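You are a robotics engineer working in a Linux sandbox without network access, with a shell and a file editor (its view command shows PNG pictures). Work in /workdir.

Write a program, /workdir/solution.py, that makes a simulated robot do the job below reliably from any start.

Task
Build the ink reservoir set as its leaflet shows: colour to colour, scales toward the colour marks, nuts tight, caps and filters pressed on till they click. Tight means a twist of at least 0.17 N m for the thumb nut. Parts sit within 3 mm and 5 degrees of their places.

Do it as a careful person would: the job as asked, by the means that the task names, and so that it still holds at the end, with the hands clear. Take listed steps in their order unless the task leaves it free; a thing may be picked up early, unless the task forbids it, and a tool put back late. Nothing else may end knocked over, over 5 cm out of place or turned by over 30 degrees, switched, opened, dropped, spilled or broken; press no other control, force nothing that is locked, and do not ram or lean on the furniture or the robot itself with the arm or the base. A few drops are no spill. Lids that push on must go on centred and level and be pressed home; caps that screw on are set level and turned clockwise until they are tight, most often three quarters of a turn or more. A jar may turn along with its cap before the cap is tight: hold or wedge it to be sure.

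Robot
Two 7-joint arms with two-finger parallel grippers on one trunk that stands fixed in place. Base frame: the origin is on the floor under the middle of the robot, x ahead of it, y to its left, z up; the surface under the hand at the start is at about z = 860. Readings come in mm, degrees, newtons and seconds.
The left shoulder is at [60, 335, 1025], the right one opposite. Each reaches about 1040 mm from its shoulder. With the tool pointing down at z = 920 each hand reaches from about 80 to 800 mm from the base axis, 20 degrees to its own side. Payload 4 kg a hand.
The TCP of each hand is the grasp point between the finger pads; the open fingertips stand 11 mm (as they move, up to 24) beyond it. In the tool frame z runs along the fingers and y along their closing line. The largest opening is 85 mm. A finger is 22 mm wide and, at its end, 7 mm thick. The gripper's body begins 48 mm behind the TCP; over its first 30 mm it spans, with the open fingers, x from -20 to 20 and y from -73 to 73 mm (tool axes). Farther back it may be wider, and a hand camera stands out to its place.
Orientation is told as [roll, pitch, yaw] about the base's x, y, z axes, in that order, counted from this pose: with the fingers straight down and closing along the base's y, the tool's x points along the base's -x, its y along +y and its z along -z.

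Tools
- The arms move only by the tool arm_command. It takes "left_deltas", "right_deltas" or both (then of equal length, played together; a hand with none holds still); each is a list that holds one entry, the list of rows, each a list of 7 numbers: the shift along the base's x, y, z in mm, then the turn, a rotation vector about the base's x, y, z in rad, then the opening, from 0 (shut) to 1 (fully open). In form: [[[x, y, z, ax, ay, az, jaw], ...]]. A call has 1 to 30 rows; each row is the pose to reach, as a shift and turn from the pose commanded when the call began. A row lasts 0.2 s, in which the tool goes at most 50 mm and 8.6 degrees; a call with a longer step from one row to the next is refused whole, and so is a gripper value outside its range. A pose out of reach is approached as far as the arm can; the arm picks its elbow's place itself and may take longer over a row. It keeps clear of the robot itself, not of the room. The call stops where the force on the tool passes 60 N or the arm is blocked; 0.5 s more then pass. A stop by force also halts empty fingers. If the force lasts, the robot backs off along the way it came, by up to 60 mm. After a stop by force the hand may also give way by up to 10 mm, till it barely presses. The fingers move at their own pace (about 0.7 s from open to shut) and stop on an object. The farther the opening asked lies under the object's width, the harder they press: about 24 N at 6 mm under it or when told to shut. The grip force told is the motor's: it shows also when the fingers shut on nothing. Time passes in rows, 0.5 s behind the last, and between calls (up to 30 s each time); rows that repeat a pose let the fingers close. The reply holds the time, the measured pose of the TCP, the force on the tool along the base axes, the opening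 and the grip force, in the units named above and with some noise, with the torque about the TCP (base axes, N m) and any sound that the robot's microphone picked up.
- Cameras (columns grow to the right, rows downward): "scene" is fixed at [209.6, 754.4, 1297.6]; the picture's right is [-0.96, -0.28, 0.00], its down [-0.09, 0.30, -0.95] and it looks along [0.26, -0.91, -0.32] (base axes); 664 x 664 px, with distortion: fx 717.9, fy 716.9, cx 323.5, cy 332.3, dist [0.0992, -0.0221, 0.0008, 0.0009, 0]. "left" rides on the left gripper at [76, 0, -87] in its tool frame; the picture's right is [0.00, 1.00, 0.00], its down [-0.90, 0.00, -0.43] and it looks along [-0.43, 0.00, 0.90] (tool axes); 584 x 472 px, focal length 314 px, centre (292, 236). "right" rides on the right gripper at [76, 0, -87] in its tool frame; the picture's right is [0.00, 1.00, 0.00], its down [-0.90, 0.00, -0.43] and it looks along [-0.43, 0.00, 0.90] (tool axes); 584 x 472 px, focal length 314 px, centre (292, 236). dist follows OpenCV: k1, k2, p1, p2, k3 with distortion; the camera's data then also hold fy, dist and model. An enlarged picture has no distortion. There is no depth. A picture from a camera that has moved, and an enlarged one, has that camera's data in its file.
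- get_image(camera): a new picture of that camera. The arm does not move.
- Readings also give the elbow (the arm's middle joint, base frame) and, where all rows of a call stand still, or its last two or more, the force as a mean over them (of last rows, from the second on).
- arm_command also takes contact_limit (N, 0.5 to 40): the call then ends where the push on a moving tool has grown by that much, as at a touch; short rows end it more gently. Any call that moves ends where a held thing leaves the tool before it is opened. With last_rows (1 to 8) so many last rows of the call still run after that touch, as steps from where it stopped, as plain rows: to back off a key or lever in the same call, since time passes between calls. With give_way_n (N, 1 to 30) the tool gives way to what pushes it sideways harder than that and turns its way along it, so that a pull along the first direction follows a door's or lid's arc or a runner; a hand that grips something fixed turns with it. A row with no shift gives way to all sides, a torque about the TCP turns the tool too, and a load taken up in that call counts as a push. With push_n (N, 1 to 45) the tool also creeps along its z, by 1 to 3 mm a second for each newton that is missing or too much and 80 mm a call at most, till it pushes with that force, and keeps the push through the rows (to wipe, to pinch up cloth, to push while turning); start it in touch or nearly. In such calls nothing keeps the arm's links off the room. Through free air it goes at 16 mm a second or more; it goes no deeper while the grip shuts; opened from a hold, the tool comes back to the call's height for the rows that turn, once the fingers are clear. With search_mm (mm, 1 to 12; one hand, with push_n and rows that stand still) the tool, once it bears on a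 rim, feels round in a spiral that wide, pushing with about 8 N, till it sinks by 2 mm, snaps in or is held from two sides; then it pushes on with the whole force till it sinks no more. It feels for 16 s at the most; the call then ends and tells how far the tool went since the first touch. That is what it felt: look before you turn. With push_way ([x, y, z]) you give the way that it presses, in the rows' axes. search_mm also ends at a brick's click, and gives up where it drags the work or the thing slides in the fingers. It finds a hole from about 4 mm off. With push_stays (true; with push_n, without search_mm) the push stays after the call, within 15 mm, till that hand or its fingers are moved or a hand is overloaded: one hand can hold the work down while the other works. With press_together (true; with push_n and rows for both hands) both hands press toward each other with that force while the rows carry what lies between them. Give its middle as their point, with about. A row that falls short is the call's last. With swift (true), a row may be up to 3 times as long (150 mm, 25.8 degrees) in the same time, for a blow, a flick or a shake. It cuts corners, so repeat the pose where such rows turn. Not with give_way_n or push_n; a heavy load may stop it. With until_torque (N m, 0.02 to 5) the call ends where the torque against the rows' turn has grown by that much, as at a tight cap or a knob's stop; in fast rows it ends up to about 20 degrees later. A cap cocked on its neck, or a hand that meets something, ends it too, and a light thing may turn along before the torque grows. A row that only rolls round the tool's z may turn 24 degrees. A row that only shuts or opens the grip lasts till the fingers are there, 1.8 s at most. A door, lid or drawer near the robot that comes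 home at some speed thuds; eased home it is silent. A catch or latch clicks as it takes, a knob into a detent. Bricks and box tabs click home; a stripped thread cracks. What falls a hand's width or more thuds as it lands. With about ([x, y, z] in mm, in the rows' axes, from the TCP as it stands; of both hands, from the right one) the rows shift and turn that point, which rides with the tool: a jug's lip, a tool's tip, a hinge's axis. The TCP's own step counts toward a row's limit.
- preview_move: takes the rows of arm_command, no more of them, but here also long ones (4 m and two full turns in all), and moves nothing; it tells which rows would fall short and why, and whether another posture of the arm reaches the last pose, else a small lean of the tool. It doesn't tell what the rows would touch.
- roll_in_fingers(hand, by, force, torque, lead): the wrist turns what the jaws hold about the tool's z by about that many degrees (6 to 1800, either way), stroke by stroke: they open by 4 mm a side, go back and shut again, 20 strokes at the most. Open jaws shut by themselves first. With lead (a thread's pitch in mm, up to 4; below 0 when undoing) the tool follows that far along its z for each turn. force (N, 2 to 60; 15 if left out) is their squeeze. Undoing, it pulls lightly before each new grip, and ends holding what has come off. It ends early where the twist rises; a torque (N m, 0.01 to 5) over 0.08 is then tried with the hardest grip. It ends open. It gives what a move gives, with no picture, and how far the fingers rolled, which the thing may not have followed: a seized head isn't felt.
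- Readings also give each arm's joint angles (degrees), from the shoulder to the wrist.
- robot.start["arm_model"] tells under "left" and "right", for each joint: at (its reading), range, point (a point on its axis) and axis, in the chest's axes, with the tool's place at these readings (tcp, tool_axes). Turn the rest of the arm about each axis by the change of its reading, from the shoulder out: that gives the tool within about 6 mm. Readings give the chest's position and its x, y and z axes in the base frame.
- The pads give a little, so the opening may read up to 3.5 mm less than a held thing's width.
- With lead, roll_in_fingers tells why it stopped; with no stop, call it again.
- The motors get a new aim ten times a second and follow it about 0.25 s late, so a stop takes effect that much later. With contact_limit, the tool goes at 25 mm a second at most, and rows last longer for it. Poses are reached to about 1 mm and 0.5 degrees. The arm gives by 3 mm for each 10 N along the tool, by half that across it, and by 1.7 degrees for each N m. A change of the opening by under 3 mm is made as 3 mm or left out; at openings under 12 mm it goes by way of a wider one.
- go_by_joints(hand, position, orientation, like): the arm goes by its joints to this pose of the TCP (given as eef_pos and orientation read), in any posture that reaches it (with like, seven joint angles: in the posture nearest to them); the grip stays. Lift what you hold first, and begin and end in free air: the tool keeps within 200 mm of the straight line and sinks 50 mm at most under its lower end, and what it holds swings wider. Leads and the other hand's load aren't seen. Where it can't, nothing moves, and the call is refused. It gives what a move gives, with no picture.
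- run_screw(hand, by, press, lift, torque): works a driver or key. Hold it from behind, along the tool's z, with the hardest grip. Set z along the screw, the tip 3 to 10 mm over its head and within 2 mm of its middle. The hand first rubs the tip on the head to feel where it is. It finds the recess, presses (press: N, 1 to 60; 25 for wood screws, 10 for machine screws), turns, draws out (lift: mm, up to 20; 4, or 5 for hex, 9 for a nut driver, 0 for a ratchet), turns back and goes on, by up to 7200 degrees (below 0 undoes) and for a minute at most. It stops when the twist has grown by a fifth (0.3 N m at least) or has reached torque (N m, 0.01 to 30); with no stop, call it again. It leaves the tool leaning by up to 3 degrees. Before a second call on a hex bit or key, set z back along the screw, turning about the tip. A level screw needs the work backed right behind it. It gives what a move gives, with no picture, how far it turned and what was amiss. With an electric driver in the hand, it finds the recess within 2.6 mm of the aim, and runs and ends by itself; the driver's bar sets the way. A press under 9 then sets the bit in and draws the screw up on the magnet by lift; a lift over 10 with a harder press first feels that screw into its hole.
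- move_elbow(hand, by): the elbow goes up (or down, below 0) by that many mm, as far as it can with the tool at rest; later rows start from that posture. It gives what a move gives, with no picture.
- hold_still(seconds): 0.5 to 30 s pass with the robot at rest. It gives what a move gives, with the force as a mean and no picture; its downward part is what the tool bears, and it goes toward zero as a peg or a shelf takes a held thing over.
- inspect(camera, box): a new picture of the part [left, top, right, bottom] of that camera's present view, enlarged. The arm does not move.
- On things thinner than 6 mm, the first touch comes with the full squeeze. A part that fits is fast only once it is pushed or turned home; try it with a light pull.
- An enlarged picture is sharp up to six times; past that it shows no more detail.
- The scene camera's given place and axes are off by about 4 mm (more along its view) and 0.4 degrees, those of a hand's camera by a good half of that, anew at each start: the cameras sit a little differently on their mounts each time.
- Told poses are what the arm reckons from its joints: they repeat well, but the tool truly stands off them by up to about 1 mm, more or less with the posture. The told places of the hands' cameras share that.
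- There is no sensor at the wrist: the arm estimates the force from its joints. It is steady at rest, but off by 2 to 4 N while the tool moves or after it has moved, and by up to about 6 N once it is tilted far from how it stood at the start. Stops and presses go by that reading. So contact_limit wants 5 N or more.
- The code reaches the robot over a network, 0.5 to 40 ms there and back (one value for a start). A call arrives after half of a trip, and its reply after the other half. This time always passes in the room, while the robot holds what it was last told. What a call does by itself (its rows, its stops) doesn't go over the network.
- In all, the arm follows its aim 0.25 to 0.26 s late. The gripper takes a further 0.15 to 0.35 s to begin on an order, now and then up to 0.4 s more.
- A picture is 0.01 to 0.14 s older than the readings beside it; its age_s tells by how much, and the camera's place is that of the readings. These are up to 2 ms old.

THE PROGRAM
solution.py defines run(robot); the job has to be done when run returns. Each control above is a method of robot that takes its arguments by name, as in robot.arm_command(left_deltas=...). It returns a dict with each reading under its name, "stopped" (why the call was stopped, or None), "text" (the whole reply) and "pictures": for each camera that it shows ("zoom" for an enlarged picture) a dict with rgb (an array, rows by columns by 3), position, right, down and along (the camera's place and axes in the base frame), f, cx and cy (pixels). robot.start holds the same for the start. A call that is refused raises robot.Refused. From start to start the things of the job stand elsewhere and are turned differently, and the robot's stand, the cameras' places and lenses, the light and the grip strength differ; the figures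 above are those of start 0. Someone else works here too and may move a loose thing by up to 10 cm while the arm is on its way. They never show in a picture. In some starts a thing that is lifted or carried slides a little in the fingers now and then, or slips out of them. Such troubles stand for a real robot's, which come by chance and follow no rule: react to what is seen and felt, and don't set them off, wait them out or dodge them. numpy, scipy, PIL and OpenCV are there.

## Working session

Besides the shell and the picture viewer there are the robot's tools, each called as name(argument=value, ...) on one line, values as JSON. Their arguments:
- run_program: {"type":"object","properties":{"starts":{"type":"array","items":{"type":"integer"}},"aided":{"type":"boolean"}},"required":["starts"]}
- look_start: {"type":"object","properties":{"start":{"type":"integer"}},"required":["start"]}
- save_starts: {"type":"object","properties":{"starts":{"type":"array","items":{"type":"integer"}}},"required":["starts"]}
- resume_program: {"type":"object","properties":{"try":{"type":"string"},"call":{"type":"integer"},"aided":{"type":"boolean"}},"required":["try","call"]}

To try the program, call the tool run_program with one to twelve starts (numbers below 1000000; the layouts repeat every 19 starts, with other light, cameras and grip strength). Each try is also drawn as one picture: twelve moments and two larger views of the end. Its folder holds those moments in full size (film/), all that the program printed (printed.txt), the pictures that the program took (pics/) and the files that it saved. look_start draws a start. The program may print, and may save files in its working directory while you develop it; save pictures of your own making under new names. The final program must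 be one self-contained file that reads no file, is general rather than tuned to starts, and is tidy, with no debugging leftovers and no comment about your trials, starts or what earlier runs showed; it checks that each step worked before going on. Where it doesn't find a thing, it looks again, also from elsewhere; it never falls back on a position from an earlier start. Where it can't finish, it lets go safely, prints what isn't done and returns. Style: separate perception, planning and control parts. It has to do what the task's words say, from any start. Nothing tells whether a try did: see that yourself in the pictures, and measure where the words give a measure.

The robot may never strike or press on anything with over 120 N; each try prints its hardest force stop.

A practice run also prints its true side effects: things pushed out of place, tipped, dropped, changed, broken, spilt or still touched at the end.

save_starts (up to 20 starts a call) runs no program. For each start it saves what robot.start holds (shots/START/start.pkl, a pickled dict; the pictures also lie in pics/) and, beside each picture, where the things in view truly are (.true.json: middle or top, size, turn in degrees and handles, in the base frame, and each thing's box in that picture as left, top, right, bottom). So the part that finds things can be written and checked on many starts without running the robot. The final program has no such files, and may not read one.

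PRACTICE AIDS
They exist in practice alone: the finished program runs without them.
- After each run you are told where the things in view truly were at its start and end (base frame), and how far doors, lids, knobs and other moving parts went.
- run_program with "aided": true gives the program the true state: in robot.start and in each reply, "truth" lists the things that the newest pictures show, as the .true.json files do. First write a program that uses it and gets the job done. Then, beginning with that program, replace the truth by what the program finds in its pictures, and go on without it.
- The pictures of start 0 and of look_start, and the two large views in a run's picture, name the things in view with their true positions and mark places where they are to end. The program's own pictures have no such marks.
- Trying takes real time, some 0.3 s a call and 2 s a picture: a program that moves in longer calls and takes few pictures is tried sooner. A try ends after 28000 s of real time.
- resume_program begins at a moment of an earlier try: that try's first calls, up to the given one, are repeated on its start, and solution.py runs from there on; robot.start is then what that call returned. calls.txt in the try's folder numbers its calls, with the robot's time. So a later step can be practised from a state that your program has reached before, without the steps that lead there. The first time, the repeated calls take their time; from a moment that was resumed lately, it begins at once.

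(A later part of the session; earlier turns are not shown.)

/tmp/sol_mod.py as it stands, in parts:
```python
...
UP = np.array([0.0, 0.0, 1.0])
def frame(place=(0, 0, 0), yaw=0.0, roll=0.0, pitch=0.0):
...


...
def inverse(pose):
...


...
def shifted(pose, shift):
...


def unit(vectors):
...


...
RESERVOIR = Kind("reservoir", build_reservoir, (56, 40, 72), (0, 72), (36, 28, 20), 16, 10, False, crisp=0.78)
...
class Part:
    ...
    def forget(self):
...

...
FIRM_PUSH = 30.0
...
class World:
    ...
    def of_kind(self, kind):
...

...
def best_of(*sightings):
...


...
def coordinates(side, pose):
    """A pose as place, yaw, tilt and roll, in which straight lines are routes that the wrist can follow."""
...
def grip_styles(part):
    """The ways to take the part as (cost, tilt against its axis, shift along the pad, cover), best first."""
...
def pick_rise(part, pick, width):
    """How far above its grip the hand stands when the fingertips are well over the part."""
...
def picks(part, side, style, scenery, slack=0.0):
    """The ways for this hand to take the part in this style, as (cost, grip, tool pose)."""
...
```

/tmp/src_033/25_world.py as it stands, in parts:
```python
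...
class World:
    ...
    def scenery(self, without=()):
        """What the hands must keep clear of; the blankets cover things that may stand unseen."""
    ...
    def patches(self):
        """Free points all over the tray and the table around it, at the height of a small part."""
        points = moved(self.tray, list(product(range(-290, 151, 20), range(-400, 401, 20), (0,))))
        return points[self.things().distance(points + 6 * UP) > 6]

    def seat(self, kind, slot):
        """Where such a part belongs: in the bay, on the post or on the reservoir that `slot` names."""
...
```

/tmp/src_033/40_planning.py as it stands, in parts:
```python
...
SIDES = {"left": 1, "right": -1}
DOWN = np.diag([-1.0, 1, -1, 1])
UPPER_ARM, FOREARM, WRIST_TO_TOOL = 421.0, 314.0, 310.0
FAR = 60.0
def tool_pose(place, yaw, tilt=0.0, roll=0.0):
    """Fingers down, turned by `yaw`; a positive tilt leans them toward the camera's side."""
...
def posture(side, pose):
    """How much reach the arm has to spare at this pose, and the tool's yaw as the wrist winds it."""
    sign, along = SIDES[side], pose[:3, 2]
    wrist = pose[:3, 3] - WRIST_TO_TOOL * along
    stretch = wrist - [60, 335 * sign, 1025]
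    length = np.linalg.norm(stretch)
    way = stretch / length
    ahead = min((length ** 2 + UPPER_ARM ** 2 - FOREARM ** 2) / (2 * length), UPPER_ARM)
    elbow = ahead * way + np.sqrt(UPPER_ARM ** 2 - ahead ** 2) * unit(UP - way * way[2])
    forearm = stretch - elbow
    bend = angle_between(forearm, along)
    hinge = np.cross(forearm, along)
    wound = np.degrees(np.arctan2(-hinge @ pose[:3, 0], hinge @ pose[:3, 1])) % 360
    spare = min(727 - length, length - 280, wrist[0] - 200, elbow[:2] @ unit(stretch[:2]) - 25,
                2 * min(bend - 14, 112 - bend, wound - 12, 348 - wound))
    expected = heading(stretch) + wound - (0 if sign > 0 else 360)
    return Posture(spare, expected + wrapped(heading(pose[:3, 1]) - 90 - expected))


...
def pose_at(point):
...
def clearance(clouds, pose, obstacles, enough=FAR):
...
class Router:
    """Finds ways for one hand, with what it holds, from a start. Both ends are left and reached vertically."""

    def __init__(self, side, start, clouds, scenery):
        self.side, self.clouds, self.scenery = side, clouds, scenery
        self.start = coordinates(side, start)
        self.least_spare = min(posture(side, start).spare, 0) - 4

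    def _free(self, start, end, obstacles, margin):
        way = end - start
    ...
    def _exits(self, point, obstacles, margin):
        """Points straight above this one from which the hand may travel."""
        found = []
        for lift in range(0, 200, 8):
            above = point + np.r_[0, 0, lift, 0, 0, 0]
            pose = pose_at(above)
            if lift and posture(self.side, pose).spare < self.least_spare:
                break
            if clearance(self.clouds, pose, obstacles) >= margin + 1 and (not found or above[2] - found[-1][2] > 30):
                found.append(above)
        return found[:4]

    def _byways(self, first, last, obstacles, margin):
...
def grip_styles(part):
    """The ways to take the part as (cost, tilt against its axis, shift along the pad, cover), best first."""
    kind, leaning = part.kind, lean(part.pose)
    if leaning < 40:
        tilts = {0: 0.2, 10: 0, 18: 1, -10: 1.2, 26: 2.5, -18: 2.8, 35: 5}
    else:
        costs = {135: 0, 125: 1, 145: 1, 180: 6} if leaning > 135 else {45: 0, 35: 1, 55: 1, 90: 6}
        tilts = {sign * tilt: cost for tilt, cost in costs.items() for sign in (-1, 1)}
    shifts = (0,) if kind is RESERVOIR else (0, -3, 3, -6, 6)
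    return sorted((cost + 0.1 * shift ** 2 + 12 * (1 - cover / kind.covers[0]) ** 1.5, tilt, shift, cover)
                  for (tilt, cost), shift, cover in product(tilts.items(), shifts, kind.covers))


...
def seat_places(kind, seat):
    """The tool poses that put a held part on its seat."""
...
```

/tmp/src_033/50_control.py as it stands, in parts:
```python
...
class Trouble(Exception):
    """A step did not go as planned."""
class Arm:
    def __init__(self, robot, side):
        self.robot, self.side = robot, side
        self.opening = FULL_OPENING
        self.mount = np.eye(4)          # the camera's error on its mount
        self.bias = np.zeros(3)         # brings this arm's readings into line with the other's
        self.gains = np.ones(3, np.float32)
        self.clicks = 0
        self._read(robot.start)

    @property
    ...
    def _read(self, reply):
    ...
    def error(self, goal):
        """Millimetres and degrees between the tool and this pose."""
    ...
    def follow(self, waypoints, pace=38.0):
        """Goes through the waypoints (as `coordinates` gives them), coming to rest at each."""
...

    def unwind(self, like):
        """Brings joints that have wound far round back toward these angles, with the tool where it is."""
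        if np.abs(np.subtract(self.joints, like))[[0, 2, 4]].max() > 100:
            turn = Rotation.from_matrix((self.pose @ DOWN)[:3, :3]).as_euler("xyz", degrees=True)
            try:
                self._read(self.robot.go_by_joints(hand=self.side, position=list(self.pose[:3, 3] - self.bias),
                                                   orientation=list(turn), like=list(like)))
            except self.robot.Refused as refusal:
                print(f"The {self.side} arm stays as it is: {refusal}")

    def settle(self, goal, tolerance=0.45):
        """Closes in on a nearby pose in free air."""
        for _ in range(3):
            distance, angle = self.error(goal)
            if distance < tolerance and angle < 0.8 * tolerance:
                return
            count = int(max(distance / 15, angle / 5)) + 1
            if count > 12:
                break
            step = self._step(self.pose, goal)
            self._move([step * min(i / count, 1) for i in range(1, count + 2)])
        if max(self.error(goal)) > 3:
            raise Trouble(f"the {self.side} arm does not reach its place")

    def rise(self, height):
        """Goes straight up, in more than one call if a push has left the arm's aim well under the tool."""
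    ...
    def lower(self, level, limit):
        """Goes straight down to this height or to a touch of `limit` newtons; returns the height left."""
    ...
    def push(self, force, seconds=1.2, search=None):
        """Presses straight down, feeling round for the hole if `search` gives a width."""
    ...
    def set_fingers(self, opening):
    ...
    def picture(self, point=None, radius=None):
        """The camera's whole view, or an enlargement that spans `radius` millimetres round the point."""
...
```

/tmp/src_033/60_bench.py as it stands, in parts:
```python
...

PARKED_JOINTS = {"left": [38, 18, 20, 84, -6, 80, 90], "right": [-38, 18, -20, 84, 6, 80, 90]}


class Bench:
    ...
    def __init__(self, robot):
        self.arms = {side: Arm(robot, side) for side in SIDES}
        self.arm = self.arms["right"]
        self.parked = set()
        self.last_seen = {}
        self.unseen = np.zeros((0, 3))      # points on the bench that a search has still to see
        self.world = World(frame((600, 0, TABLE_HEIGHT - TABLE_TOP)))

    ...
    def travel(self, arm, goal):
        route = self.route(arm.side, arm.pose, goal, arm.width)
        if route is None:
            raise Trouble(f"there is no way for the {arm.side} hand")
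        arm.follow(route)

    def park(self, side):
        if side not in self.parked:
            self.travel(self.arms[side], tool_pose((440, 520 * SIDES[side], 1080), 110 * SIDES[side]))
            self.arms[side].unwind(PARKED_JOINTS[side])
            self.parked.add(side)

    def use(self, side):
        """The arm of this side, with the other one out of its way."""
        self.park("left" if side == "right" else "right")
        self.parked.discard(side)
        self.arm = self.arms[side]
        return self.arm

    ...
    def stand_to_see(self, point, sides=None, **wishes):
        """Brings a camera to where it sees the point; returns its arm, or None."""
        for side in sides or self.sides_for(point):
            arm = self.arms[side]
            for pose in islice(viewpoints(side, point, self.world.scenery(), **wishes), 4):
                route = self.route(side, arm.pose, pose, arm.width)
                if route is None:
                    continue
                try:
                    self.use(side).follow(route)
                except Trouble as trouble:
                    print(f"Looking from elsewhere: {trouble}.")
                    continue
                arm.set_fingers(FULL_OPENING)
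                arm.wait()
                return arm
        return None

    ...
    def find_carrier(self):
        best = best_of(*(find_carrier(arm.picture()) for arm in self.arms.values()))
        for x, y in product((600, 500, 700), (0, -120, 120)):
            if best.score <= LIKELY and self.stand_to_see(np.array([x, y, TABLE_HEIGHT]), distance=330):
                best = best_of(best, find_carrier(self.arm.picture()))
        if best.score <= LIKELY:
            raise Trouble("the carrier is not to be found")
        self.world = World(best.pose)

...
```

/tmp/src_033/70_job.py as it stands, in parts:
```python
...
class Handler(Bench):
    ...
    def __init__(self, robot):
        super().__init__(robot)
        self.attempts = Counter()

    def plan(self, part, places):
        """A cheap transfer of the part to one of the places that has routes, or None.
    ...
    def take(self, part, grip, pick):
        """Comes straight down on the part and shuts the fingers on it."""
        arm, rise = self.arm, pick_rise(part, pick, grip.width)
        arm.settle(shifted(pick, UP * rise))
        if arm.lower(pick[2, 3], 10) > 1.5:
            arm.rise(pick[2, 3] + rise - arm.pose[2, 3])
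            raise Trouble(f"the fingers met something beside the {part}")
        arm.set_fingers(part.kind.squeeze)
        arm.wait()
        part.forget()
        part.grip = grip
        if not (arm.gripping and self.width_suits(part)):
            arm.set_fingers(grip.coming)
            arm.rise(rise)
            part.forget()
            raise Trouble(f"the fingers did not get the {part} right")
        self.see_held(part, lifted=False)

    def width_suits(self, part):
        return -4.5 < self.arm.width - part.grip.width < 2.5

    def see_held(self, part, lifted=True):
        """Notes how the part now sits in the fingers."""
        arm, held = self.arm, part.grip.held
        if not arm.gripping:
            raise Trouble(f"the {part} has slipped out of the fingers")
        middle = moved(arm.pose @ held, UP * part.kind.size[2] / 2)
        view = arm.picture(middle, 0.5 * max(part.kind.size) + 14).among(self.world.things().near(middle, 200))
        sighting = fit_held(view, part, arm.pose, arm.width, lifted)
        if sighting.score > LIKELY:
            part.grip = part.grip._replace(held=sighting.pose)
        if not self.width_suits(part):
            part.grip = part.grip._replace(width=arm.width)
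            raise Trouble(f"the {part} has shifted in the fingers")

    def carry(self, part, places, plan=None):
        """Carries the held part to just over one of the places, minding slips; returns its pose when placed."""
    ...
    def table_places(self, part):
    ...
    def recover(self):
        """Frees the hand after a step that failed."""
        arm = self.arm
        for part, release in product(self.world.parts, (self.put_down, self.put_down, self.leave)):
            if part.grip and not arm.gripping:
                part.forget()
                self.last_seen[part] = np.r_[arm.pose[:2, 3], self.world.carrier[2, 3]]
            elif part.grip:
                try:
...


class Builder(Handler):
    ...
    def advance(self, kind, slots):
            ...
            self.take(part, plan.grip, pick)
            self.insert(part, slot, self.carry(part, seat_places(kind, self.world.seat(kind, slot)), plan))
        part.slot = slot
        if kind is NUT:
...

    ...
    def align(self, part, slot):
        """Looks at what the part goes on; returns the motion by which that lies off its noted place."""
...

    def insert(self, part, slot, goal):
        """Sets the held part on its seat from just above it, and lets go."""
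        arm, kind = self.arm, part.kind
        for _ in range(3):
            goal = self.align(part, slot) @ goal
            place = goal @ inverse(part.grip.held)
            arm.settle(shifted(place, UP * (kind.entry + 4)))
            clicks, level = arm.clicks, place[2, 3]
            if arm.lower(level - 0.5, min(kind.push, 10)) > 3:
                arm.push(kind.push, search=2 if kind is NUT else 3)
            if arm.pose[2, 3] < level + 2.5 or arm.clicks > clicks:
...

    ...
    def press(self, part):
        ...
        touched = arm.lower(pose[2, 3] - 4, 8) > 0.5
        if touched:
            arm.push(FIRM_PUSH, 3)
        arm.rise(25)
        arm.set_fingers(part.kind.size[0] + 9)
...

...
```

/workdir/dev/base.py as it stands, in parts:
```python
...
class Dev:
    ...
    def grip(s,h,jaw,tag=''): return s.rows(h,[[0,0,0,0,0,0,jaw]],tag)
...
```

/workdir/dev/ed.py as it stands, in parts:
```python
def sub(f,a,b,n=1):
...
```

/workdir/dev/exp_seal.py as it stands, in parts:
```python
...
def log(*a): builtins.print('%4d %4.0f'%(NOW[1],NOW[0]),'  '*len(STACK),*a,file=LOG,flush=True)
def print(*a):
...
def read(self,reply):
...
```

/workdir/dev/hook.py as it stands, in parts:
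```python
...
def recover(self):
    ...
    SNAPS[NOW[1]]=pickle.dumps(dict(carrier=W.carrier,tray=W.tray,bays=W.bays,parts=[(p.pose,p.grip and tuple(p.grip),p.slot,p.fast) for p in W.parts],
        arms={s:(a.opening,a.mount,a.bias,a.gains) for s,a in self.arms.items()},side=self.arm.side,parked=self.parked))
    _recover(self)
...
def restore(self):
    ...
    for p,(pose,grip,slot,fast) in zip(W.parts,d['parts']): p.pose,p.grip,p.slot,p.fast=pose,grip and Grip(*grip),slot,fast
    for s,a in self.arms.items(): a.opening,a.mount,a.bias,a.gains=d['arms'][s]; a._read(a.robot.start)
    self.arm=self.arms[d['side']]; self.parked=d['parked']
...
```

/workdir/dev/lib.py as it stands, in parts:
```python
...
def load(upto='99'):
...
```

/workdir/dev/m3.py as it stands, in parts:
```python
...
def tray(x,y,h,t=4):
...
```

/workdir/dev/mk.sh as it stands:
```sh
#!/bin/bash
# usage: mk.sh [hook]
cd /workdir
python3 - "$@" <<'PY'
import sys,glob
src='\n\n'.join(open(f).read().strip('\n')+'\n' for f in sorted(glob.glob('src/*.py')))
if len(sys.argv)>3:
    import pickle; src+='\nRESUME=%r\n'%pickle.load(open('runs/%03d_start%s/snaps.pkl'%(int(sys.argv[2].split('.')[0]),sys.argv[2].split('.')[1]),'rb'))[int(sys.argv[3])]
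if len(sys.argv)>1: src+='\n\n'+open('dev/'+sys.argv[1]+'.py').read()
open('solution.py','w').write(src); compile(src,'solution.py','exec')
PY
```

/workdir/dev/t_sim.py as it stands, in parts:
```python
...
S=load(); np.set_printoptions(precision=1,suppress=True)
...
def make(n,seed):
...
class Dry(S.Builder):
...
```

```bash
cd /workdir; cat > /tmp/e.py <<'E'
import sys; sys.path.insert(0,'dev')
from ed import sub
# exits
sub('40_planning.py','''    """Finds ways for one hand, with what it holds, from a start. Both ends are left and reached vertically."""''',
'''    """Finds ways for one hand, with what it holds, from a start. Both ends are left and reached along straight exits."""''')
sub('40_planning.py','self.least_spare = min(posture(side, start).spare, 0) - 4','self.least_spare = min(posture(side, start).spare - 1, -4)')
sub('40_planning.py','''        """Points straight above this one from which the hand may travel."""
        found = []
        for lift in range(0, 200, 8):
            above = point + np.r_[0, 0, lift, 0, 0, 0]
            pose = pose_at(above)
            if lift and posture(self.side, pose).spare < self.least_spare:
                break
            if clearance(self.clouds, pose, obstacles) >= margin + 1 and (not found or above[2] - found[-1][2] > 30):
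                found.append(above)
        return found[:4]
''','''        """Points from which the hand may travel: straight above this one, or else on a slant from it."""
        start, things, found = pose_at(point), self.scenery.things, []
        least = min(clearance(self.clouds, start, things, 1), 0) - 1.5
        inward = unit((SHOULDERS[self.side] - point[:3]) * [1, 1, 0])
        for way in (UP, -start[:3, 2], unit(inward + 2 * UP), unit(UP - inward / 2), unit(inward + UP / 2)):
            for length in range(0, 200, 8):
                pose = shifted(start, way * length)
                if length and (posture(self.side, pose).spare < self.least_spare
                               or clearance(self.clouds, pose, things, 1) < least):
                    break
                if (not found or length - found[-1] > 30) and clearance(self.clouds, pose, obstacles) >= margin + 1:
                    found.append(length)
            if found:
                break
        return [point + np.r_[way * length, 0, 0, 0] for length in found[:4]]
''')
sub('40_planning.py','''DOWN = np.diag([-1.0, 1, -1, 1])
''','''SHOULDERS = {side: np.array([60.0, 335 * sign, 1025]) for side, sign in SIDES.items()}
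DOWN = np.diag([-1.0, 1, -1, 1])
''')
sub('40_planning.py','stretch = wrist - [60, 335 * sign, 1025]','stretch = wrist - SHOULDERS[side]')
sub('40_planning.py','26: 2.5, -18: 2.8, 35: 5}','26: 2.5, -18: 2.8, 35: 5, 45: 8, 55: 11}')
sub('25_world.py','range(-290, 151, 20)','range(-290, 191, 20)')
# arm
sub('50_control.py','''        self.clicks = 0
''','''        self.clicks = 0
        self.stalled = True             # its joints may not be set as the planning expects
''')
sub('50_control.py','''    def unwind(self, like):
        """Brings joints that have wound far round back toward these angles, with the tool where it is."""
        if np.abs(np.subtract(self.joints, like))[[0, 2, 4]].max() > 100:
            turn = Rotation.from_matrix((self.pose @ DOWN)[:3, :3]).as_euler("xyz", degrees=True)
            try:
                self._read(self.robot.go_by_joints(hand=self.side, position=list(self.pose[:3, 3] - self.bias),
                                                   orientation=list(turn), like=list(like)))
            except self.robot.Refused as refusal:
                print(f"The {self.side} arm stays as it is: {refusal}")
''','''    def go_by_joints(self, goal, like):
        """Goes through free air to the goal, in the posture nearest to these angles; returns whether it could."""
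        turn = Rotation.from_matrix((goal @ DOWN)[:3, :3]).as_euler("xyz", degrees=True)
        try:
            self._read(self.robot.go_by_joints(hand=self.side, position=(goal[:3, 3] - self.bias).tolist(),
                                               orientation=turn.tolist(), like=like))
        except self.robot.Refused as refusal:
            print(f"The {self.side} arm stays as it is: {refusal}")
            return False
        self.stalled = max(self.error(goal)) > 10
        return not self.stalled
''')
sub('50_control.py','''        if max(self.error(goal)) > 3:
''','''        if max(self.error(goal)) > 3:
            self.stalled = True
''')
# bench
sub('60_bench.py','''PARKED_JOINTS = {"left": [38, 18, 20, 84, -6, 80, 90], "right": [-38, 18, -20, 84, 6, 80, 90]}
''','''PARKED_POSES = {side: tool_pose((440, 520 * sign, 1080), 110 * sign) for side, sign in SIDES.items()}
PARKED_JOINTS = {side: [-28, 16, 0, 82, 0, 82, 96] for side in SIDES}
FREE_AIR = 1050.0
''')
sub('60_bench.py','''        route = self.route(arm.side, arm.pose, goal, arm.width)
        if route is None:
            raise Trouble(f"there is no way for the {arm.side} hand")
        arm.follow(route)

    def park(self, side):
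        if side not in self.parked:
            self.travel(self.arms[side], tool_pose((440, 520 * SIDES[side], 1080), 110 * SIDES[side]))
            self.arms[side].unwind(PARKED_JOINTS[side])
            self.parked.add(side)
''','''        part = next((part for part in self.world.parts if part.grip and part.grip.side == arm.side), None)
        route = self.route(arm.side, arm.pose, goal, arm.width, part, part and part.grip.held)
        if route is None:
            raise Trouble(f"there is no way for the {arm.side} hand")
        arm.follow(route)

    def park(self, side):
        arm = self.arms[side]
        if side not in self.parked:
            self.travel(arm, PARKED_POSES[side])
            if np.abs(np.subtract(arm.joints, PARKED_JOINTS[side])).max() > 70:
                arm.go_by_joints(PARKED_POSES[side], PARKED_JOINTS[side])
            self.parked.add(side)

    def reset_stalled(self):
        """Takes each stalled arm up into free air, and from there by its joints to its parking place."""
        for side, arm in list(self.arms.items()) * 2:
            x, _, z = arm.pose[:3, 3]
            if arm.stalled and (z < FREE_AIR or x > 600):
                try:
                    self.travel(arm, shifted(arm.pose, [min(480 - x, 0), 0, max(FREE_AIR + 40 - z, 0)]))
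                except Trouble as trouble:
                    print(f"Could not draw back: {trouble}.")
            if arm.stalled and arm.pose[2, 3] > FREE_AIR and arm.go_by_joints(PARKED_POSES[side], PARKED_JOINTS[side]):
                self.parked.add(side)
''')
sub('60_bench.py','''                    print(f"Looking from elsewhere: {trouble}.")
''','''                    print(f"Looking from elsewhere: {trouble}.")
                    self.reset_stalled()
''')
sub('60_bench.py','''        best = best_of(*(find_carrier(arm.picture()) for arm in self.arms.values()))
''','''        best = best_of(*(find_carrier(arm.picture()) for arm in self.arms.values()))
        self.reset_stalled()
''')
# job
sub('70_job.py','''        self.attempts = Counter()
''','''        self.attempts = Counter()
        self.felt_width = 0.0       # the opening that the held part last gave
''')
sub('70_job.py','''        part.grip = grip
        if not (arm.gripping and self.width_suits(part)):
            arm.set_fingers(grip.coming)
            arm.rise(rise)
            part.forget()
            raise Trouble(f"the fingers did not get the {part} right")
        self.see_held(part, lifted=False)

    def width_suits(self, part):
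        return -4.5 < self.arm.width - part.grip.width < 2.5
''','''        if not (arm.gripping and -4.5 < arm.width - grip.width < 2.5):
            arm.set_fingers(max(grip.coming, arm.width + 4))
            arm.rise(rise)
            raise Trouble(f"the fingers did not get the {part} right")
        part.grip, self.felt_width = grip, arm.width
        self.see_held(part, lifted=False)
''')
sub('70_job.py','''        if not self.width_suits(part):
            part.grip = part.grip._replace(width=arm.width)
''','''        if abs(arm.width - self.felt_width) > 1.8:
            part.grip, self.felt_width = part.grip._replace(width=max(arm.width, part.grip.width)), arm.width
''')
sub('70_job.py','''        """Frees the hand after a step that failed."""
        arm = self.arm
        for part, release in product(self.world.parts, (self.put_down, self.put_down, self.leave)):
''','''        """Frees the hand after a step that failed."""
        arm = self.arm
        self.reset_stalled()
        for part, release in product(self.world.parts, (self.put_down, self.put_down, self.leave)):
''')
sub('70_job.py','''            self.insert(part, slot, self.carry(part, seat_places(kind, self.world.seat(kind, slot)), plan))
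''','''            self.insert(part, slot, plan)
''')
sub('70_job.py','''    def insert(self, part, slot, goal):
        """Sets the held part on its seat from just above it, and lets go."""
        arm, kind = self.arm, part.kind
        for _ in range(3):
            goal = self.align(part, slot) @ goal
            place = goal @ inverse(part.grip.held)
            arm.settle(shifted(place, UP * (kind.entry + 4)))
            clicks, level = arm.clicks, place[2, 3]
            if arm.lower(level - 0.5, min(kind.push, 10)) > 3:
''','''    def insert(self, part, slot, plan):
        """Carries the held part to its seat, sets it on and lets go."""
        arm, kind = self.arm, part.kind
        for _ in range(3):
            goal = self.carry(part, seat_places(kind, self.world.seat(kind, slot)), plan)
            place = self.align(part, slot) @ goal @ inverse(part.grip.held)
            plan = plan._replace(grip=part.grip, place=place)
            arm.settle(shifted(place, UP * (kind.entry + 4)))
            clicks, level = arm.clicks, place[2, 3]
            arm.lower(level - (3.5 if kind is RESERVOIR else 0.5), min(kind.push, 10))
            if arm.pose[2, 3] > level + 2.5:
''')
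sub('70_job.py','''        if touched:
            arm.push(FIRM_PUSH, 3)
''','''        for share in (0.4, 0.7, 1) if touched else ():
            arm.push(share * FIRM_PUSH, 1.6)
''')
E
python3 /tmp/e.py; python3 - <<'E'
import pickle,numpy as np,glob
for f in sorted(glob.glob('/workdir/runs/03[23]_start*/joints.pkl')):
    J=pickle.load(open(f,'rb'))
    print(f[14:25],[ (j[1][0],np.round(j[2]).astype(int).tolist()) for j in J if abs(abs(j[3][1])-520)<4 and abs(j[3][0]-440)<4][:5])
E
```

```text
032_start12 [('r', [105, -29, 106, 83, 28, 88, 72]), ('l', [-22, 15, 6, 82, -2, 82, 98]), ('r', [-36, 16, -13, 82, 3, 82, 94])]
032_start13 [('l', [-22, 16, 7, 82, -2, 83, 99]), ('r', [-54, 20, -40, 81, 13, 84, 84]), ('l', [-26, 15, 1, 82, 0, 82, 97]), ('r', [-58, 21, -46, 81, 15, 84, 83]), ('l', [-26, 16, 2, 82, -1, 83, 97])]
032_start15 [('r', [-55, 20, -41, 81, 13, 84, 84]), ('l', [-21, 16, 8, 82, -2, 83, 99]), ('r', [-61, 23, -52, 80, 18, 85, 80]), ('l', [-10, 16, 23, 82, -6, 84, 104]), ('r', [-61, 23, -52, 81, 18, 85, 80])]
032_start16 [('r', [-12, 16, 20, 82, -5, 83, 102]), ('l', [-22, 16, 7, 82, -2, 83, 99]), ('r', [-2, 17, 34, 82, -10, 84, 107]), ('l', [-21, 15, 8, 82, -2, 83, 99]), ('r', [-5, 16, 30, 83, -8, 83, 105])]
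032_start17 [('r', [-60, 22, -50, 81, 17, 85, 80]), ('l', [-13, 16, 19, 82, -5, 83, 102]), ('r', [-66, 27, -63, 80, 24, 87, 74]), ('l', [-12, 16, 20, 82, -5, 83, 102]), ('r', [-67, 28, -65, 80, 25, 88, 74])]
032_start6/ [('r', [-43, 17, -22, 81, 6, 83, 90]), ('l', [-13, 16, 18, 82, -5, 83, 102]), ('r', [-49, 18, -32, 81, 9, 83, 88]), ('l', [-11, 16, 22, 82, -6, 83, 103]), ('r', [-49, 18, -31, 81, 10, 83, 88])]
033_start19 [('r', [-62, 24, -54, 80, 19, 86, 79]), ('l', [-11, 16, 22, 82, -6, 83, 103]), ('r', [-67, 29, -67, 80, 26, 88, 72]), ('l', [-10, 16, 24, 82, -7, 83, 104]), ('r', [-67, 29, -67, 80, 26, 88, 72])]
033_start21 []
033_start22 [('r', [-38, 17, -16, 81, 4, 83, 92]), ('l', [-33, 16, -8, 81, 2, 83, 95]), ('r', [-42, 17, -21, 82, 6, 83, 91]), ('l', [-26, 16, 1, 82, 0, 82, 97]), ('r', [-42, 17, -21, 82, 6, 83, 91])]
033_start23 [('r', [-2, 17, 34, 82, -9, 84, 106]), ('l', [-14, 16, 17, 82, -4, 83, 101]), ('r', [-4, 16, 31, 83, -8, 83, 105]), ('l', [-15, 16, 16, 82, -4, 83, 102]), ('r', [-4, 16, 30, 83, -8, 83, 105])]
033_start26 [('r', [-51, 19, -35, 81, 11, 84, 86]), ('l', [-17, 16, 14, 82, -4, 83, 101]), ('r', [-59, 22, -47, 81, 16, 84, 82]), ('l', [-18, 15, 12, 82, -3, 82, 100]), ('r', [-58, 22, -47, 81, 16, 84, 82])]
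033_start27 []
033_start28 [('r', [-56, 21, -43, 81, 14, 84, 84]), ('l', [-10, 16, 23, 83, -6, 82, 103]), ('r', [-61, 23, -52, 80, 18, 85, 80]), ('l', [-12, 16, 20, 82, -5, 83, 102]), ('r', [-61, 23, -52, 81, 18, 85, 80])]
033_start29 [('r', [107, -26, 112, 83, 24, 87, 76]), ('l', [-14, 15, 17, 82, -5, 83, 102]), ('r', [-43, 17, -24, 81, 7, 83, 90]), ('l', [-15, 16, 16, 82, -4, 82, 101]), ('r', [-35, 16, -11, 81, 3, 83, 94])]
033_start33 []
```

```bash
cd /workdir; cat > /tmp/e.py <<'E'
import sys; sys.path.insert(0,'dev')
from ed import sub
sub('60_bench.py','PARKED_JOINTS = {side: [-28, 16, 0, 82, 0, 82, 96] for side in SIDES}','PARKED_JOINTS = [-28, 16, 0, 82, 0, 82, 96]')
sub('60_bench.py','''        if side not in self.parked:
            self.travel(arm, PARKED_POSES[side])
            if np.abs(np.subtract(arm.joints, PARKED_JOINTS[side])).max() > 70:
                arm.go_by_joints(PARKED_POSES[side], PARKED_JOINTS[side])
            self.parked.add(side)
''','''        if max(arm.error(PARKED_POSES[side])) > 12:
            self.travel(arm, PARKED_POSES[side])
            if np.abs(np.subtract(arm.joints, PARKED_JOINTS)).max() > 55:
                arm.go_by_joints(PARKED_POSES[side], PARKED_JOINTS)
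''')
sub('60_bench.py','''            if arm.stalled and arm.pose[2, 3] > FREE_AIR and arm.go_by_joints(PARKED_POSES[side], PARKED_JOINTS[side]):
                self.parked.add(side)
''','''            if arm.stalled and arm.pose[2, 3] > FREE_AIR:
                arm.go_by_joints(PARKED_POSES[side], PARKED_JOINTS)
''')
sub('60_bench.py','''        self.parked = set()
''','')
sub('60_bench.py','''        self.parked.discard(side)
''','')
sub('50_control.py','''nearest to these angles; returns whether it could."""''','''nearest to these angles."""''')
sub('50_control.py','''            return False
        self.stalled = max(self.error(goal)) > 10
        return not self.stalled
''','''        self.stalled = max(self.error(goal)) > 10
''')
E
python3 /tmp/e.py; sed -i 's/,side=self.arm.side,parked=self.parked))/,side=self.arm.side))/; s/; self.parked=d\[.parked.\]//; s/a._read(a.robot.start)/a._read(a.robot.start); a.stalled=False/' dev/hook.py; grep -n "parked\|stalled" dev/*.py src/*.py | cut -c1-150; cat dev/t_sim.py
```

```text
dev/exp_seal.py:76:        arms={s:(a.opening,a.mount,a.bias,a.gains) for s,a in self.arms.items()},side=self.arm.side,parked=self.parked))
dev/exp_seal.py:83:    self.arm=self.arms[d['side']]; self.parked=d['parked']
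dev/hook.py:82:    for s,a in self.arms.items(): a.opening,a.mount,a.bias,a.gains=d['arms'][s]; a._read(a.robot.start); a.stalled=False
dev/t_sim.py:48:        s.arms={k:FakeArm(k) for k in S.SIDES}; s.arm=s.arms['right']; s.parked=set(); s.last_seen={}; s.world=W; s.attempts=S.Counter
src/50_control.py:17:        self.stalled = True             # its joints may not be set as the planning expects
src/50_control.py:82:        self.stalled = max(self.error(goal)) > 10
src/50_control.py:96:            self.stalled = True
src/60_bench.py:42:    def reset_stalled(self):
src/60_bench.py:43:        """Takes each stalled arm up into free air, and from there by its joints to its parking place."""
src/60_bench.py:46:            if arm.stalled and (z < FREE_AIR or x > 600):
src/60_bench.py:51:            if arm.stalled and arm.pose[2, 3] > FREE_AIR:
src/60_bench.py:75:                    self.reset_stalled()
src/60_bench.py:86:        self.reset_stalled()
src/70_job.py:168:        self.reset_stalled()
# planner-level dry run: t_sim.py seed layouts...
import sys,time; sys.path.insert(0,'/workdir/dev')
from lib import *
S=load(); np.set_printoptions(precision=1,suppress=True)
LAY=pickle.load(open('/workdir/dev/layouts.pkl','rb'))
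def make(n,seed):
    rng=np.random.default_rng(1000*seed+n); T=list(LAY[n]); bar=[t for t in T if t['name']=='strap bar'][0]['centre']
    W=S.World(S.frame((bar[0]+143,bar[1],871))); W.bays=dict(zip(S.INKS,S.BAYS))
    for p in W.parts:
        ts=[t for t in T if t['name']==str(p)]
        if not ts: continue
        t=ts[0]; T.remove(t); c=np.array(t['centre'])
        if p.kind is S.BAR: p.pose=S.frame((c[0],c[1],t['foot_top_z'][0]),t['yaw']+90)
        elif p.kind is S.RESERVOIR: p.pose=S.frame((c[0],c[1],t['foot_top_z'][0]),t['yaw']+90)
        elif t['tilt']>150: p.pose=S.frame(c,0,0,180)@S.frame(-S.UP*p.kind.size[2]/2)
        elif t['tilt']>5:
            x,y,_=S.moved(S.inverse(W.tray),c); gaps={0:abs(x-65),180:abs(x+181),90:abs(y-308),-90:abs(y+308)}; way=0 if x>67 else min(gaps,key=gaps.get)
            inside=S.TRAY_X[0]+2<x<S.TRAY_X[1]-2 and abs(y)<308
            p.pose=S.frame(c,way+180*inside,0,t['tilt'])@S.frame(-S.UP*p.kind.size[2]/2)
        else: p.pose=S.frame((c[0],c[1],t['foot_top_z'][0]))
    def drop(p,near):
        for _ in range(3000):
            xy=near+rng.uniform(-70,70,2) if near is not None else W.tray[:2,3]+rng.uniform((-205,-325),(95,250))
            x,y=xy-W.tray[:2,3]
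            if not(-260<x<100 and abs(y)<330): continue
            z=866 if S.TRAY_X[0]<x<S.TRAY_X[1] and abs(y)<310 else 860
            pose=S.frame((*xy,z),rng.uniform(0,360)); pts=p.shape.at(pose).skin(5,ends=True)[0]
            if W.things(without=[p]).distance(pts).min()>2: p.pose=pose; return
    for p in W.parts:
        if p.pose is None: drop(p,None)
    if seed:
        for i in rng.choice(len(W.parts),4,replace=False):
            if W.parts[i].kind is not S.BAR: drop(W.parts[i],W.parts[i].pose[:2,3])
    return W
class FakeArm:
    def __init__(s,side): s.side=side; s.pose=S.tool_pose((440,520*S.SIDES[side],1080),110*S.SIDES[side]); s.opening=s.width=85; s.home=S.tool_pose((430,170*S.SIDES[side],1130),0); s.clicks=0; s.gripping=True
    eye=S.Arm.eye
    def follow(s,route,pace=0): s.pose=S.pose_at(route[-1])
    def settle(s,p): s.pose=p
    def set_fingers(s,o): s.opening=s.width=o
    def wait(s): pass
    def unwind(s,l): pass
    def rise(s,h): s.pose=S.shifted(s.pose,S.UP*h)
    def lower(s,level,lim): s.rise(level-s.pose[2,3]); s.clicks+=1; return 1.
    def push(s,*a,**k): pass
class Dry(S.Builder):
    def __init__(s,W):
        s.arms={k:FakeArm(k) for k in S.SIDES}; s.arm=s.arms['right']; s.parked=set(); s.last_seen={}; s.world=W; s.attempts=S.Counter(); s.notes=[]; s.unseen=np.zeros((0,3))
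    def check(s,p,strict=True): p.views=(None,None)[:0]; return True
    def look_again(s,p): s.notes.append('NOWAY %s %s'%(p,p.middle-s.world.tray[:3,3]))
    def look_around(s,*a,**k): pass
    def see_held(s,p,lifted=True): pass
    def width_suits(s,p): return True
    def align(s,p,slot): return np.eye(4)
    def confirm(s,p,slot,sunk=0.): p.pose=S.displacement(p.kind,p.pose,s.world.seat(p.kind,slot)@S.frame(-S.UP*sunk))@p.pose
    def take(s,p,grip,pick):
        if grip.slack: s.notes.append('slack%.1f %s %s'%(grip.slack,p,p.middle-s.world.tray[:3,3]))
        s.arm.pose=pick; p.forget(); p.grip=grip; s.arm.width=grip.width
    def put_down(s,p,plan=None): s.notes.append('aside %s'%p); S.Builder.put_down(s,p,plan)
    def tighten(s,nut):
        home=s.world.seat(S.NUT,nut.slot)@S.frame(-S.UP*S.THREAD); st=S.screw_strokes(home,s.world.scenery(without=[nut]),s.arm.side)
        if not st: raise S.Trouble('a nut cannot be reached')
        arm=s.use(st[0].side); s.travel(arm,S.shifted(st[0].start(nut),S.UP*22)); nut.pose=home
        if st[0].arc<100: s.notes.append('arc%d'%st[0].arc)
if __name__=='__main__':
    for n in map(int,sys.argv[2:]):
        W=make(n,int(sys.argv[1])); B=Dry(W); B.ATTEMPTS=14; S.print=lambda *a:B.notes.append(a[0][14:70]); t=time.time()
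        try: B.build(); B.finish(); res='ok'
        except S.Trouble as e: res='FAIL %s'%e
        print(n,res,'%.0fs'%(time.time()-t),dict(S.Counter(B.notes)),flush=True)
```

```bash
cd /workdir; python3 - <<'E'
s=open('dev/t_sim.py').read()
s=s.replace("s.clicks=0; s.gripping=True","s.clicks=0; s.gripping=True; s.stalled=False; s.joints=S.PARKED_JOINTS")
s=s.replace("    eye=S.Arm.eye\n","    eye=S.Arm.eye; error=S.Arm.error; _step=staticmethod(S.Arm._step)\n")
s=s.replace("s.rise(level-s.pose[2,3]); s.clicks+=1","s.rise(level-s.pose[2,3]+(3 if lim==10 and s.width>30 else 0)); s.clicks+=1")
s=s.replace("s.parked=set(); ","")
open('dev/t_sim.py','w').write(s)
E
cat > dev/t_under.py <<'E'
import sys; sys.path.insert(0,'/workdir/dev')
from t_sim import *
for kind,x in [(S.FILTER,163),(S.FILTER,185),(S.CAP,163),(S.CAP,185),(S.SEAL,150),(S.SEAL,170),(S.NUT,165),(S.NUT,185),(S.RESERVOIR,120)][int(sys.argv[1])::2]:
    W=make(10,0); p=W.of_kind(kind)[0]; p.pose=W.tray@S.frame((x,47,-11),20)
    B=Dry(W); S.print=lambda *a:B.notes.append(a[0]); t=time.time()
    for a in (0,4,7):
        B.attempts[p]=a; plan=B.plan(p,B.table_places(p))
        if plan: break
    if plan:
        over=S.shifted(plan.pick,S.UP*S.pick_rise(p,plan.pick,plan.grip.width))
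        print(kind.name,x,a,round(plan.cost,1),S.coordinates(plan.grip.side,plan.pick),[w[:3].round() for w in B.route(plan.grip.side,B.arms[plan.grip.side].pose,over,plan.grip.coming)],'%.0fs'%(time.time()-t),flush=True)
    else: print(kind.name,x,'none','%.0fs'%(time.time()-t),flush=True)
E
(python3 dev/t_under.py 0 > /tmp/o1 2>&1 &) ; sleep 3; python3 dev/t_under.py 1 > /tmp/o2 2>&1; sleep 20;  cat /tmp/o1 /tmp/o2
```

```text
vent filter 163 0 10.6 [ 749.8   -3.   888.2 -180.    45.     0. ] [array([ 659.,   -3., 1005.]), array([750.,  -3., 915.])] 6s
filler cap 163 0 13.3 [ 751.9   -3.   887.3 -180.    45.     0. ] [array([ 656.,   -3., 1005.]), array([752.,  -3., 909.])] 7s
port seal 150 0 12.1 [ 745.    -3.   888.5 -180.    35.     0. ] [array([ 672.,   -3., 1011.]), array([745.,  -3., 906.])] 5s
thumb nut 165 0 14.9 [ 754.1   -3.   887.2 -180.    45.     0. ] [array([ 658.,   -3., 1005.]), array([754.,  -3., 909.])] 7s
reservoir 120 none 21s
vent filter 185 none 28s
filler cap 185 none 24s
port seal 170 4 19.2 [757.5  -3.  884.1 180.   55.    0. ] [array([ 613.,   -3., 1004.]), array([758.,  -3., 903.])] 10s
thumb nut 185 none 16s
```

```bash
cd /workdir; cat > dev/t_moves2.py <<'E'
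import sys,glob,pickle,numpy as np
names=['port seal']*4+['strap bar']+['thumb nut']*2+[f'{i} {k}' for k in('reservoir','filler cap','vent filter') for i in ('black','blue','pink','yellow')]
for d in sorted(glob.glob('/workdir/runs/0[23]*_start*/log.pkl')):
    try: L=pickle.load(open(d,'rb'))
    except Exception: continue
    last={}; touched=set(); out=[]
    for r in L:
        if not r.get('truth') or 'tray' not in r: continue
        for n,(pose,grip,*_) in zip(names,r['parts']):
            if grip: touched.add(n)
        for t in r['truth']:
            n=t['name']
            if n in ('port seal','thumb nut') or n not in names or n in touched: continue
            c=np.array(t['centre'])
            if n in last and np.linalg.norm(c-last[n])>15: out.append('%s %s->%s'%(n,(last[n]-r['tray'][:3,3])[:2].round().astype(int).tolist(),(c-r['tray'][:3,3])[:2].round().astype(int).tolist()))
            last[n]=c
    if out: print(d[14:25],'; '.join(out))
E
python3 dev/t_moves2.py | cut -c1-220
```

```text
033_start22 yellow filler cap [-4, -240]->[-73, -238]
```

```bash
cd /workdir; cat > dev/t_moves2.py <<'E'
import sys,glob,pickle,numpy as np
names=['port seal']*4+['strap bar']+['thumb nut']*2+[f'{i} {k}' for k in('reservoir','filler cap','vent filter') for i in ('black','blue','pink','yellow')]
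for d in sorted(glob.glob('/workdir/runs/0[23]*_start*/log.pkl')):
    try: L=pickle.load(open(d,'rb'))
    except Exception: continue
    last={}; touched=set(); out=[]
    for r in L:
        if 'tray' not in r: continue
        for i,(n,(pose,grip,*_)) in enumerate(zip(names,r['parts'])):
            if grip: touched.add(i)
            if i in touched or pose is None: continue
            c=pose[:3,3]
            if i in last and np.linalg.norm((c-last[i])[:2])>20: out.append('%s %s->%s'%(n,(last[i]-r['tray'][:3,3])[:2].round().astype(int).tolist(),(c-r['tray'][:3,3])[:2].round().astype(int).tolist()))
            last[i]=c
    if out: print(d[14:25],'; '.join(out))
E
python3 dev/t_moves2.py | cut -c1-250
```

```text
024_start3/ port seal [-45, 262]->[87, 262]; port seal [87, 262]->[-45, 262]
025_start17 black filler cap [-118, 291]->[-225, 29]
028_start6/ port seal [33, -288]->[-195, -83]; port seal [-195, -83]->[-10, -287]
030_start10 port seal [-203, -96]->[53, 168]; port seal [54, 167]->[-245, -125]
030_start6/ port seal [33, -287]->[4, -278]
031_start7/ port seal [-37, -282]->[-101, -249]
031_start8/ port seal [-21, -158]->[-84, -139]
032_start17 black filler cap [-10, 207]->[-225, 29]
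033_start19 port seal [-71, 3]->[-80, 101]
033_start26 black filler cap [-131, 243]->[-78, 22]
033_start29 pink vent filter [84, 50]->[163, 47]
```

```bash
cd /workdir; cat > /tmp/t.py <<'E'
import sys; sys.path.insert(0,'/workdir/dev')
from t_sim import *
for x,yaw in [(120,20),(120,0),(120,45),(100,20),(100,45),(130,90)]:
    W=make(10,0); p=W.of_kind(S.RESERVOIR)[0]; p.pose=W.tray@S.frame((x,47,-11),yaw)
    for q in W.parts:
        if q is not p and np.linalg.norm(q.middle-p.middle)<70: print('  near',q,q.middle-W.tray[:3,3]); q.pose=W.tray@S.frame((-200,300,-11))
    sc=W.scenery(without=[p]); out=[]
    for c,*st in S.grip_styles(p):
        for side in S.SIDES:
            out+=[(side[0],st[0],st[2],round(k,1)) for k,g,pk in S.picks(p,side,st,sc)]
    B=Dry(W); plan=B.plan(p,B.table_places(p))
    print(x,yaw,out[:6],plan and plan.cost)
E
python3 /tmp/t.py
```

```text
  near pink vent filter [84. 50. -1.]
120 20 [('r', 18, 36, np.float64(1.2)), ('r', 18, 28, np.float64(0.0)), ('l', 26, 36, np.float64(0.0)), ('r', 26, 36, np.float64(0.0)), ('l', 26, 28, np.float64(0.0)), ('r', 26, 28, np.float64(0.0))] 2.3181254513594576
  near pink vent filter [84. 50. -1.]
120 0 [('l', 18, 36, np.float64(0.7)), ('r', 18, 36, np.float64(0.7)), ('l', 18, 28, np.float64(0.0)), ('r', 18, 28, np.float64(0.0)), ('l', 26, 36, np.float64(0.0)), ('r', 26, 36, np.float64(0.0))] 1.9046751158091761
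  near pink vent filter [84. 50. -1.]
120 45 [('r', 35, 28, np.float64(6.1)), ('l', 45, 36, np.float64(4.2)), ('r', 45, 36, np.float64(1.0)), ('r', 35, 20, np.float64(6.1)), ('l', 45, 28, np.float64(4.2)), ('r', 45, 28, np.float64(1.0))] 9.292467543553991
  near pink vent filter [84. 50. -1.]
100 20 [('r', 10, 36, np.float64(2.9)), ('l', 18, 36, np.float64(0.6)), ('r', 18, 36, np.float64(0.0)), ('r', 10, 28, np.float64(1.3)), ('l', 18, 28, np.float64(0.6)), ('r', 18, 28, np.float64(0.0))] 1.1333333333333333
  near pink vent filter [84. 50. -1.]
100 45 [('r', 10, 36, np.float64(3.6)), ('l', 18, 36, np.float64(0.5)), ('r', 18, 36, np.float64(0.0)), ('r', -10, 36, np.float64(3.6)), ('r', 10, 28, np.float64(1.6)), ('l', 18, 28, np.float64(0.4))] 1.0499999999999998
  near pink vent filter [84. 50. -1.]
130 90 [('l', 26, 36, np.float64(0.0)), ('r', 26, 36, np.float64(0.0)), ('l', -18, 36, np.float64(0.6)), ('r', -18, 36, np.float64(0.4)), ('l', 26, 28, np.float64(0.0)), ('r', 26, 28, np.float64(0.0))] 2.6999999999999997
```

```bash
cd /workdir; dev/mk.sh hook; grep -c "reset_stalled" solution.py; python3 -c "import ast;ast.parse(open('solution.py').read())"
```

```text
4
```

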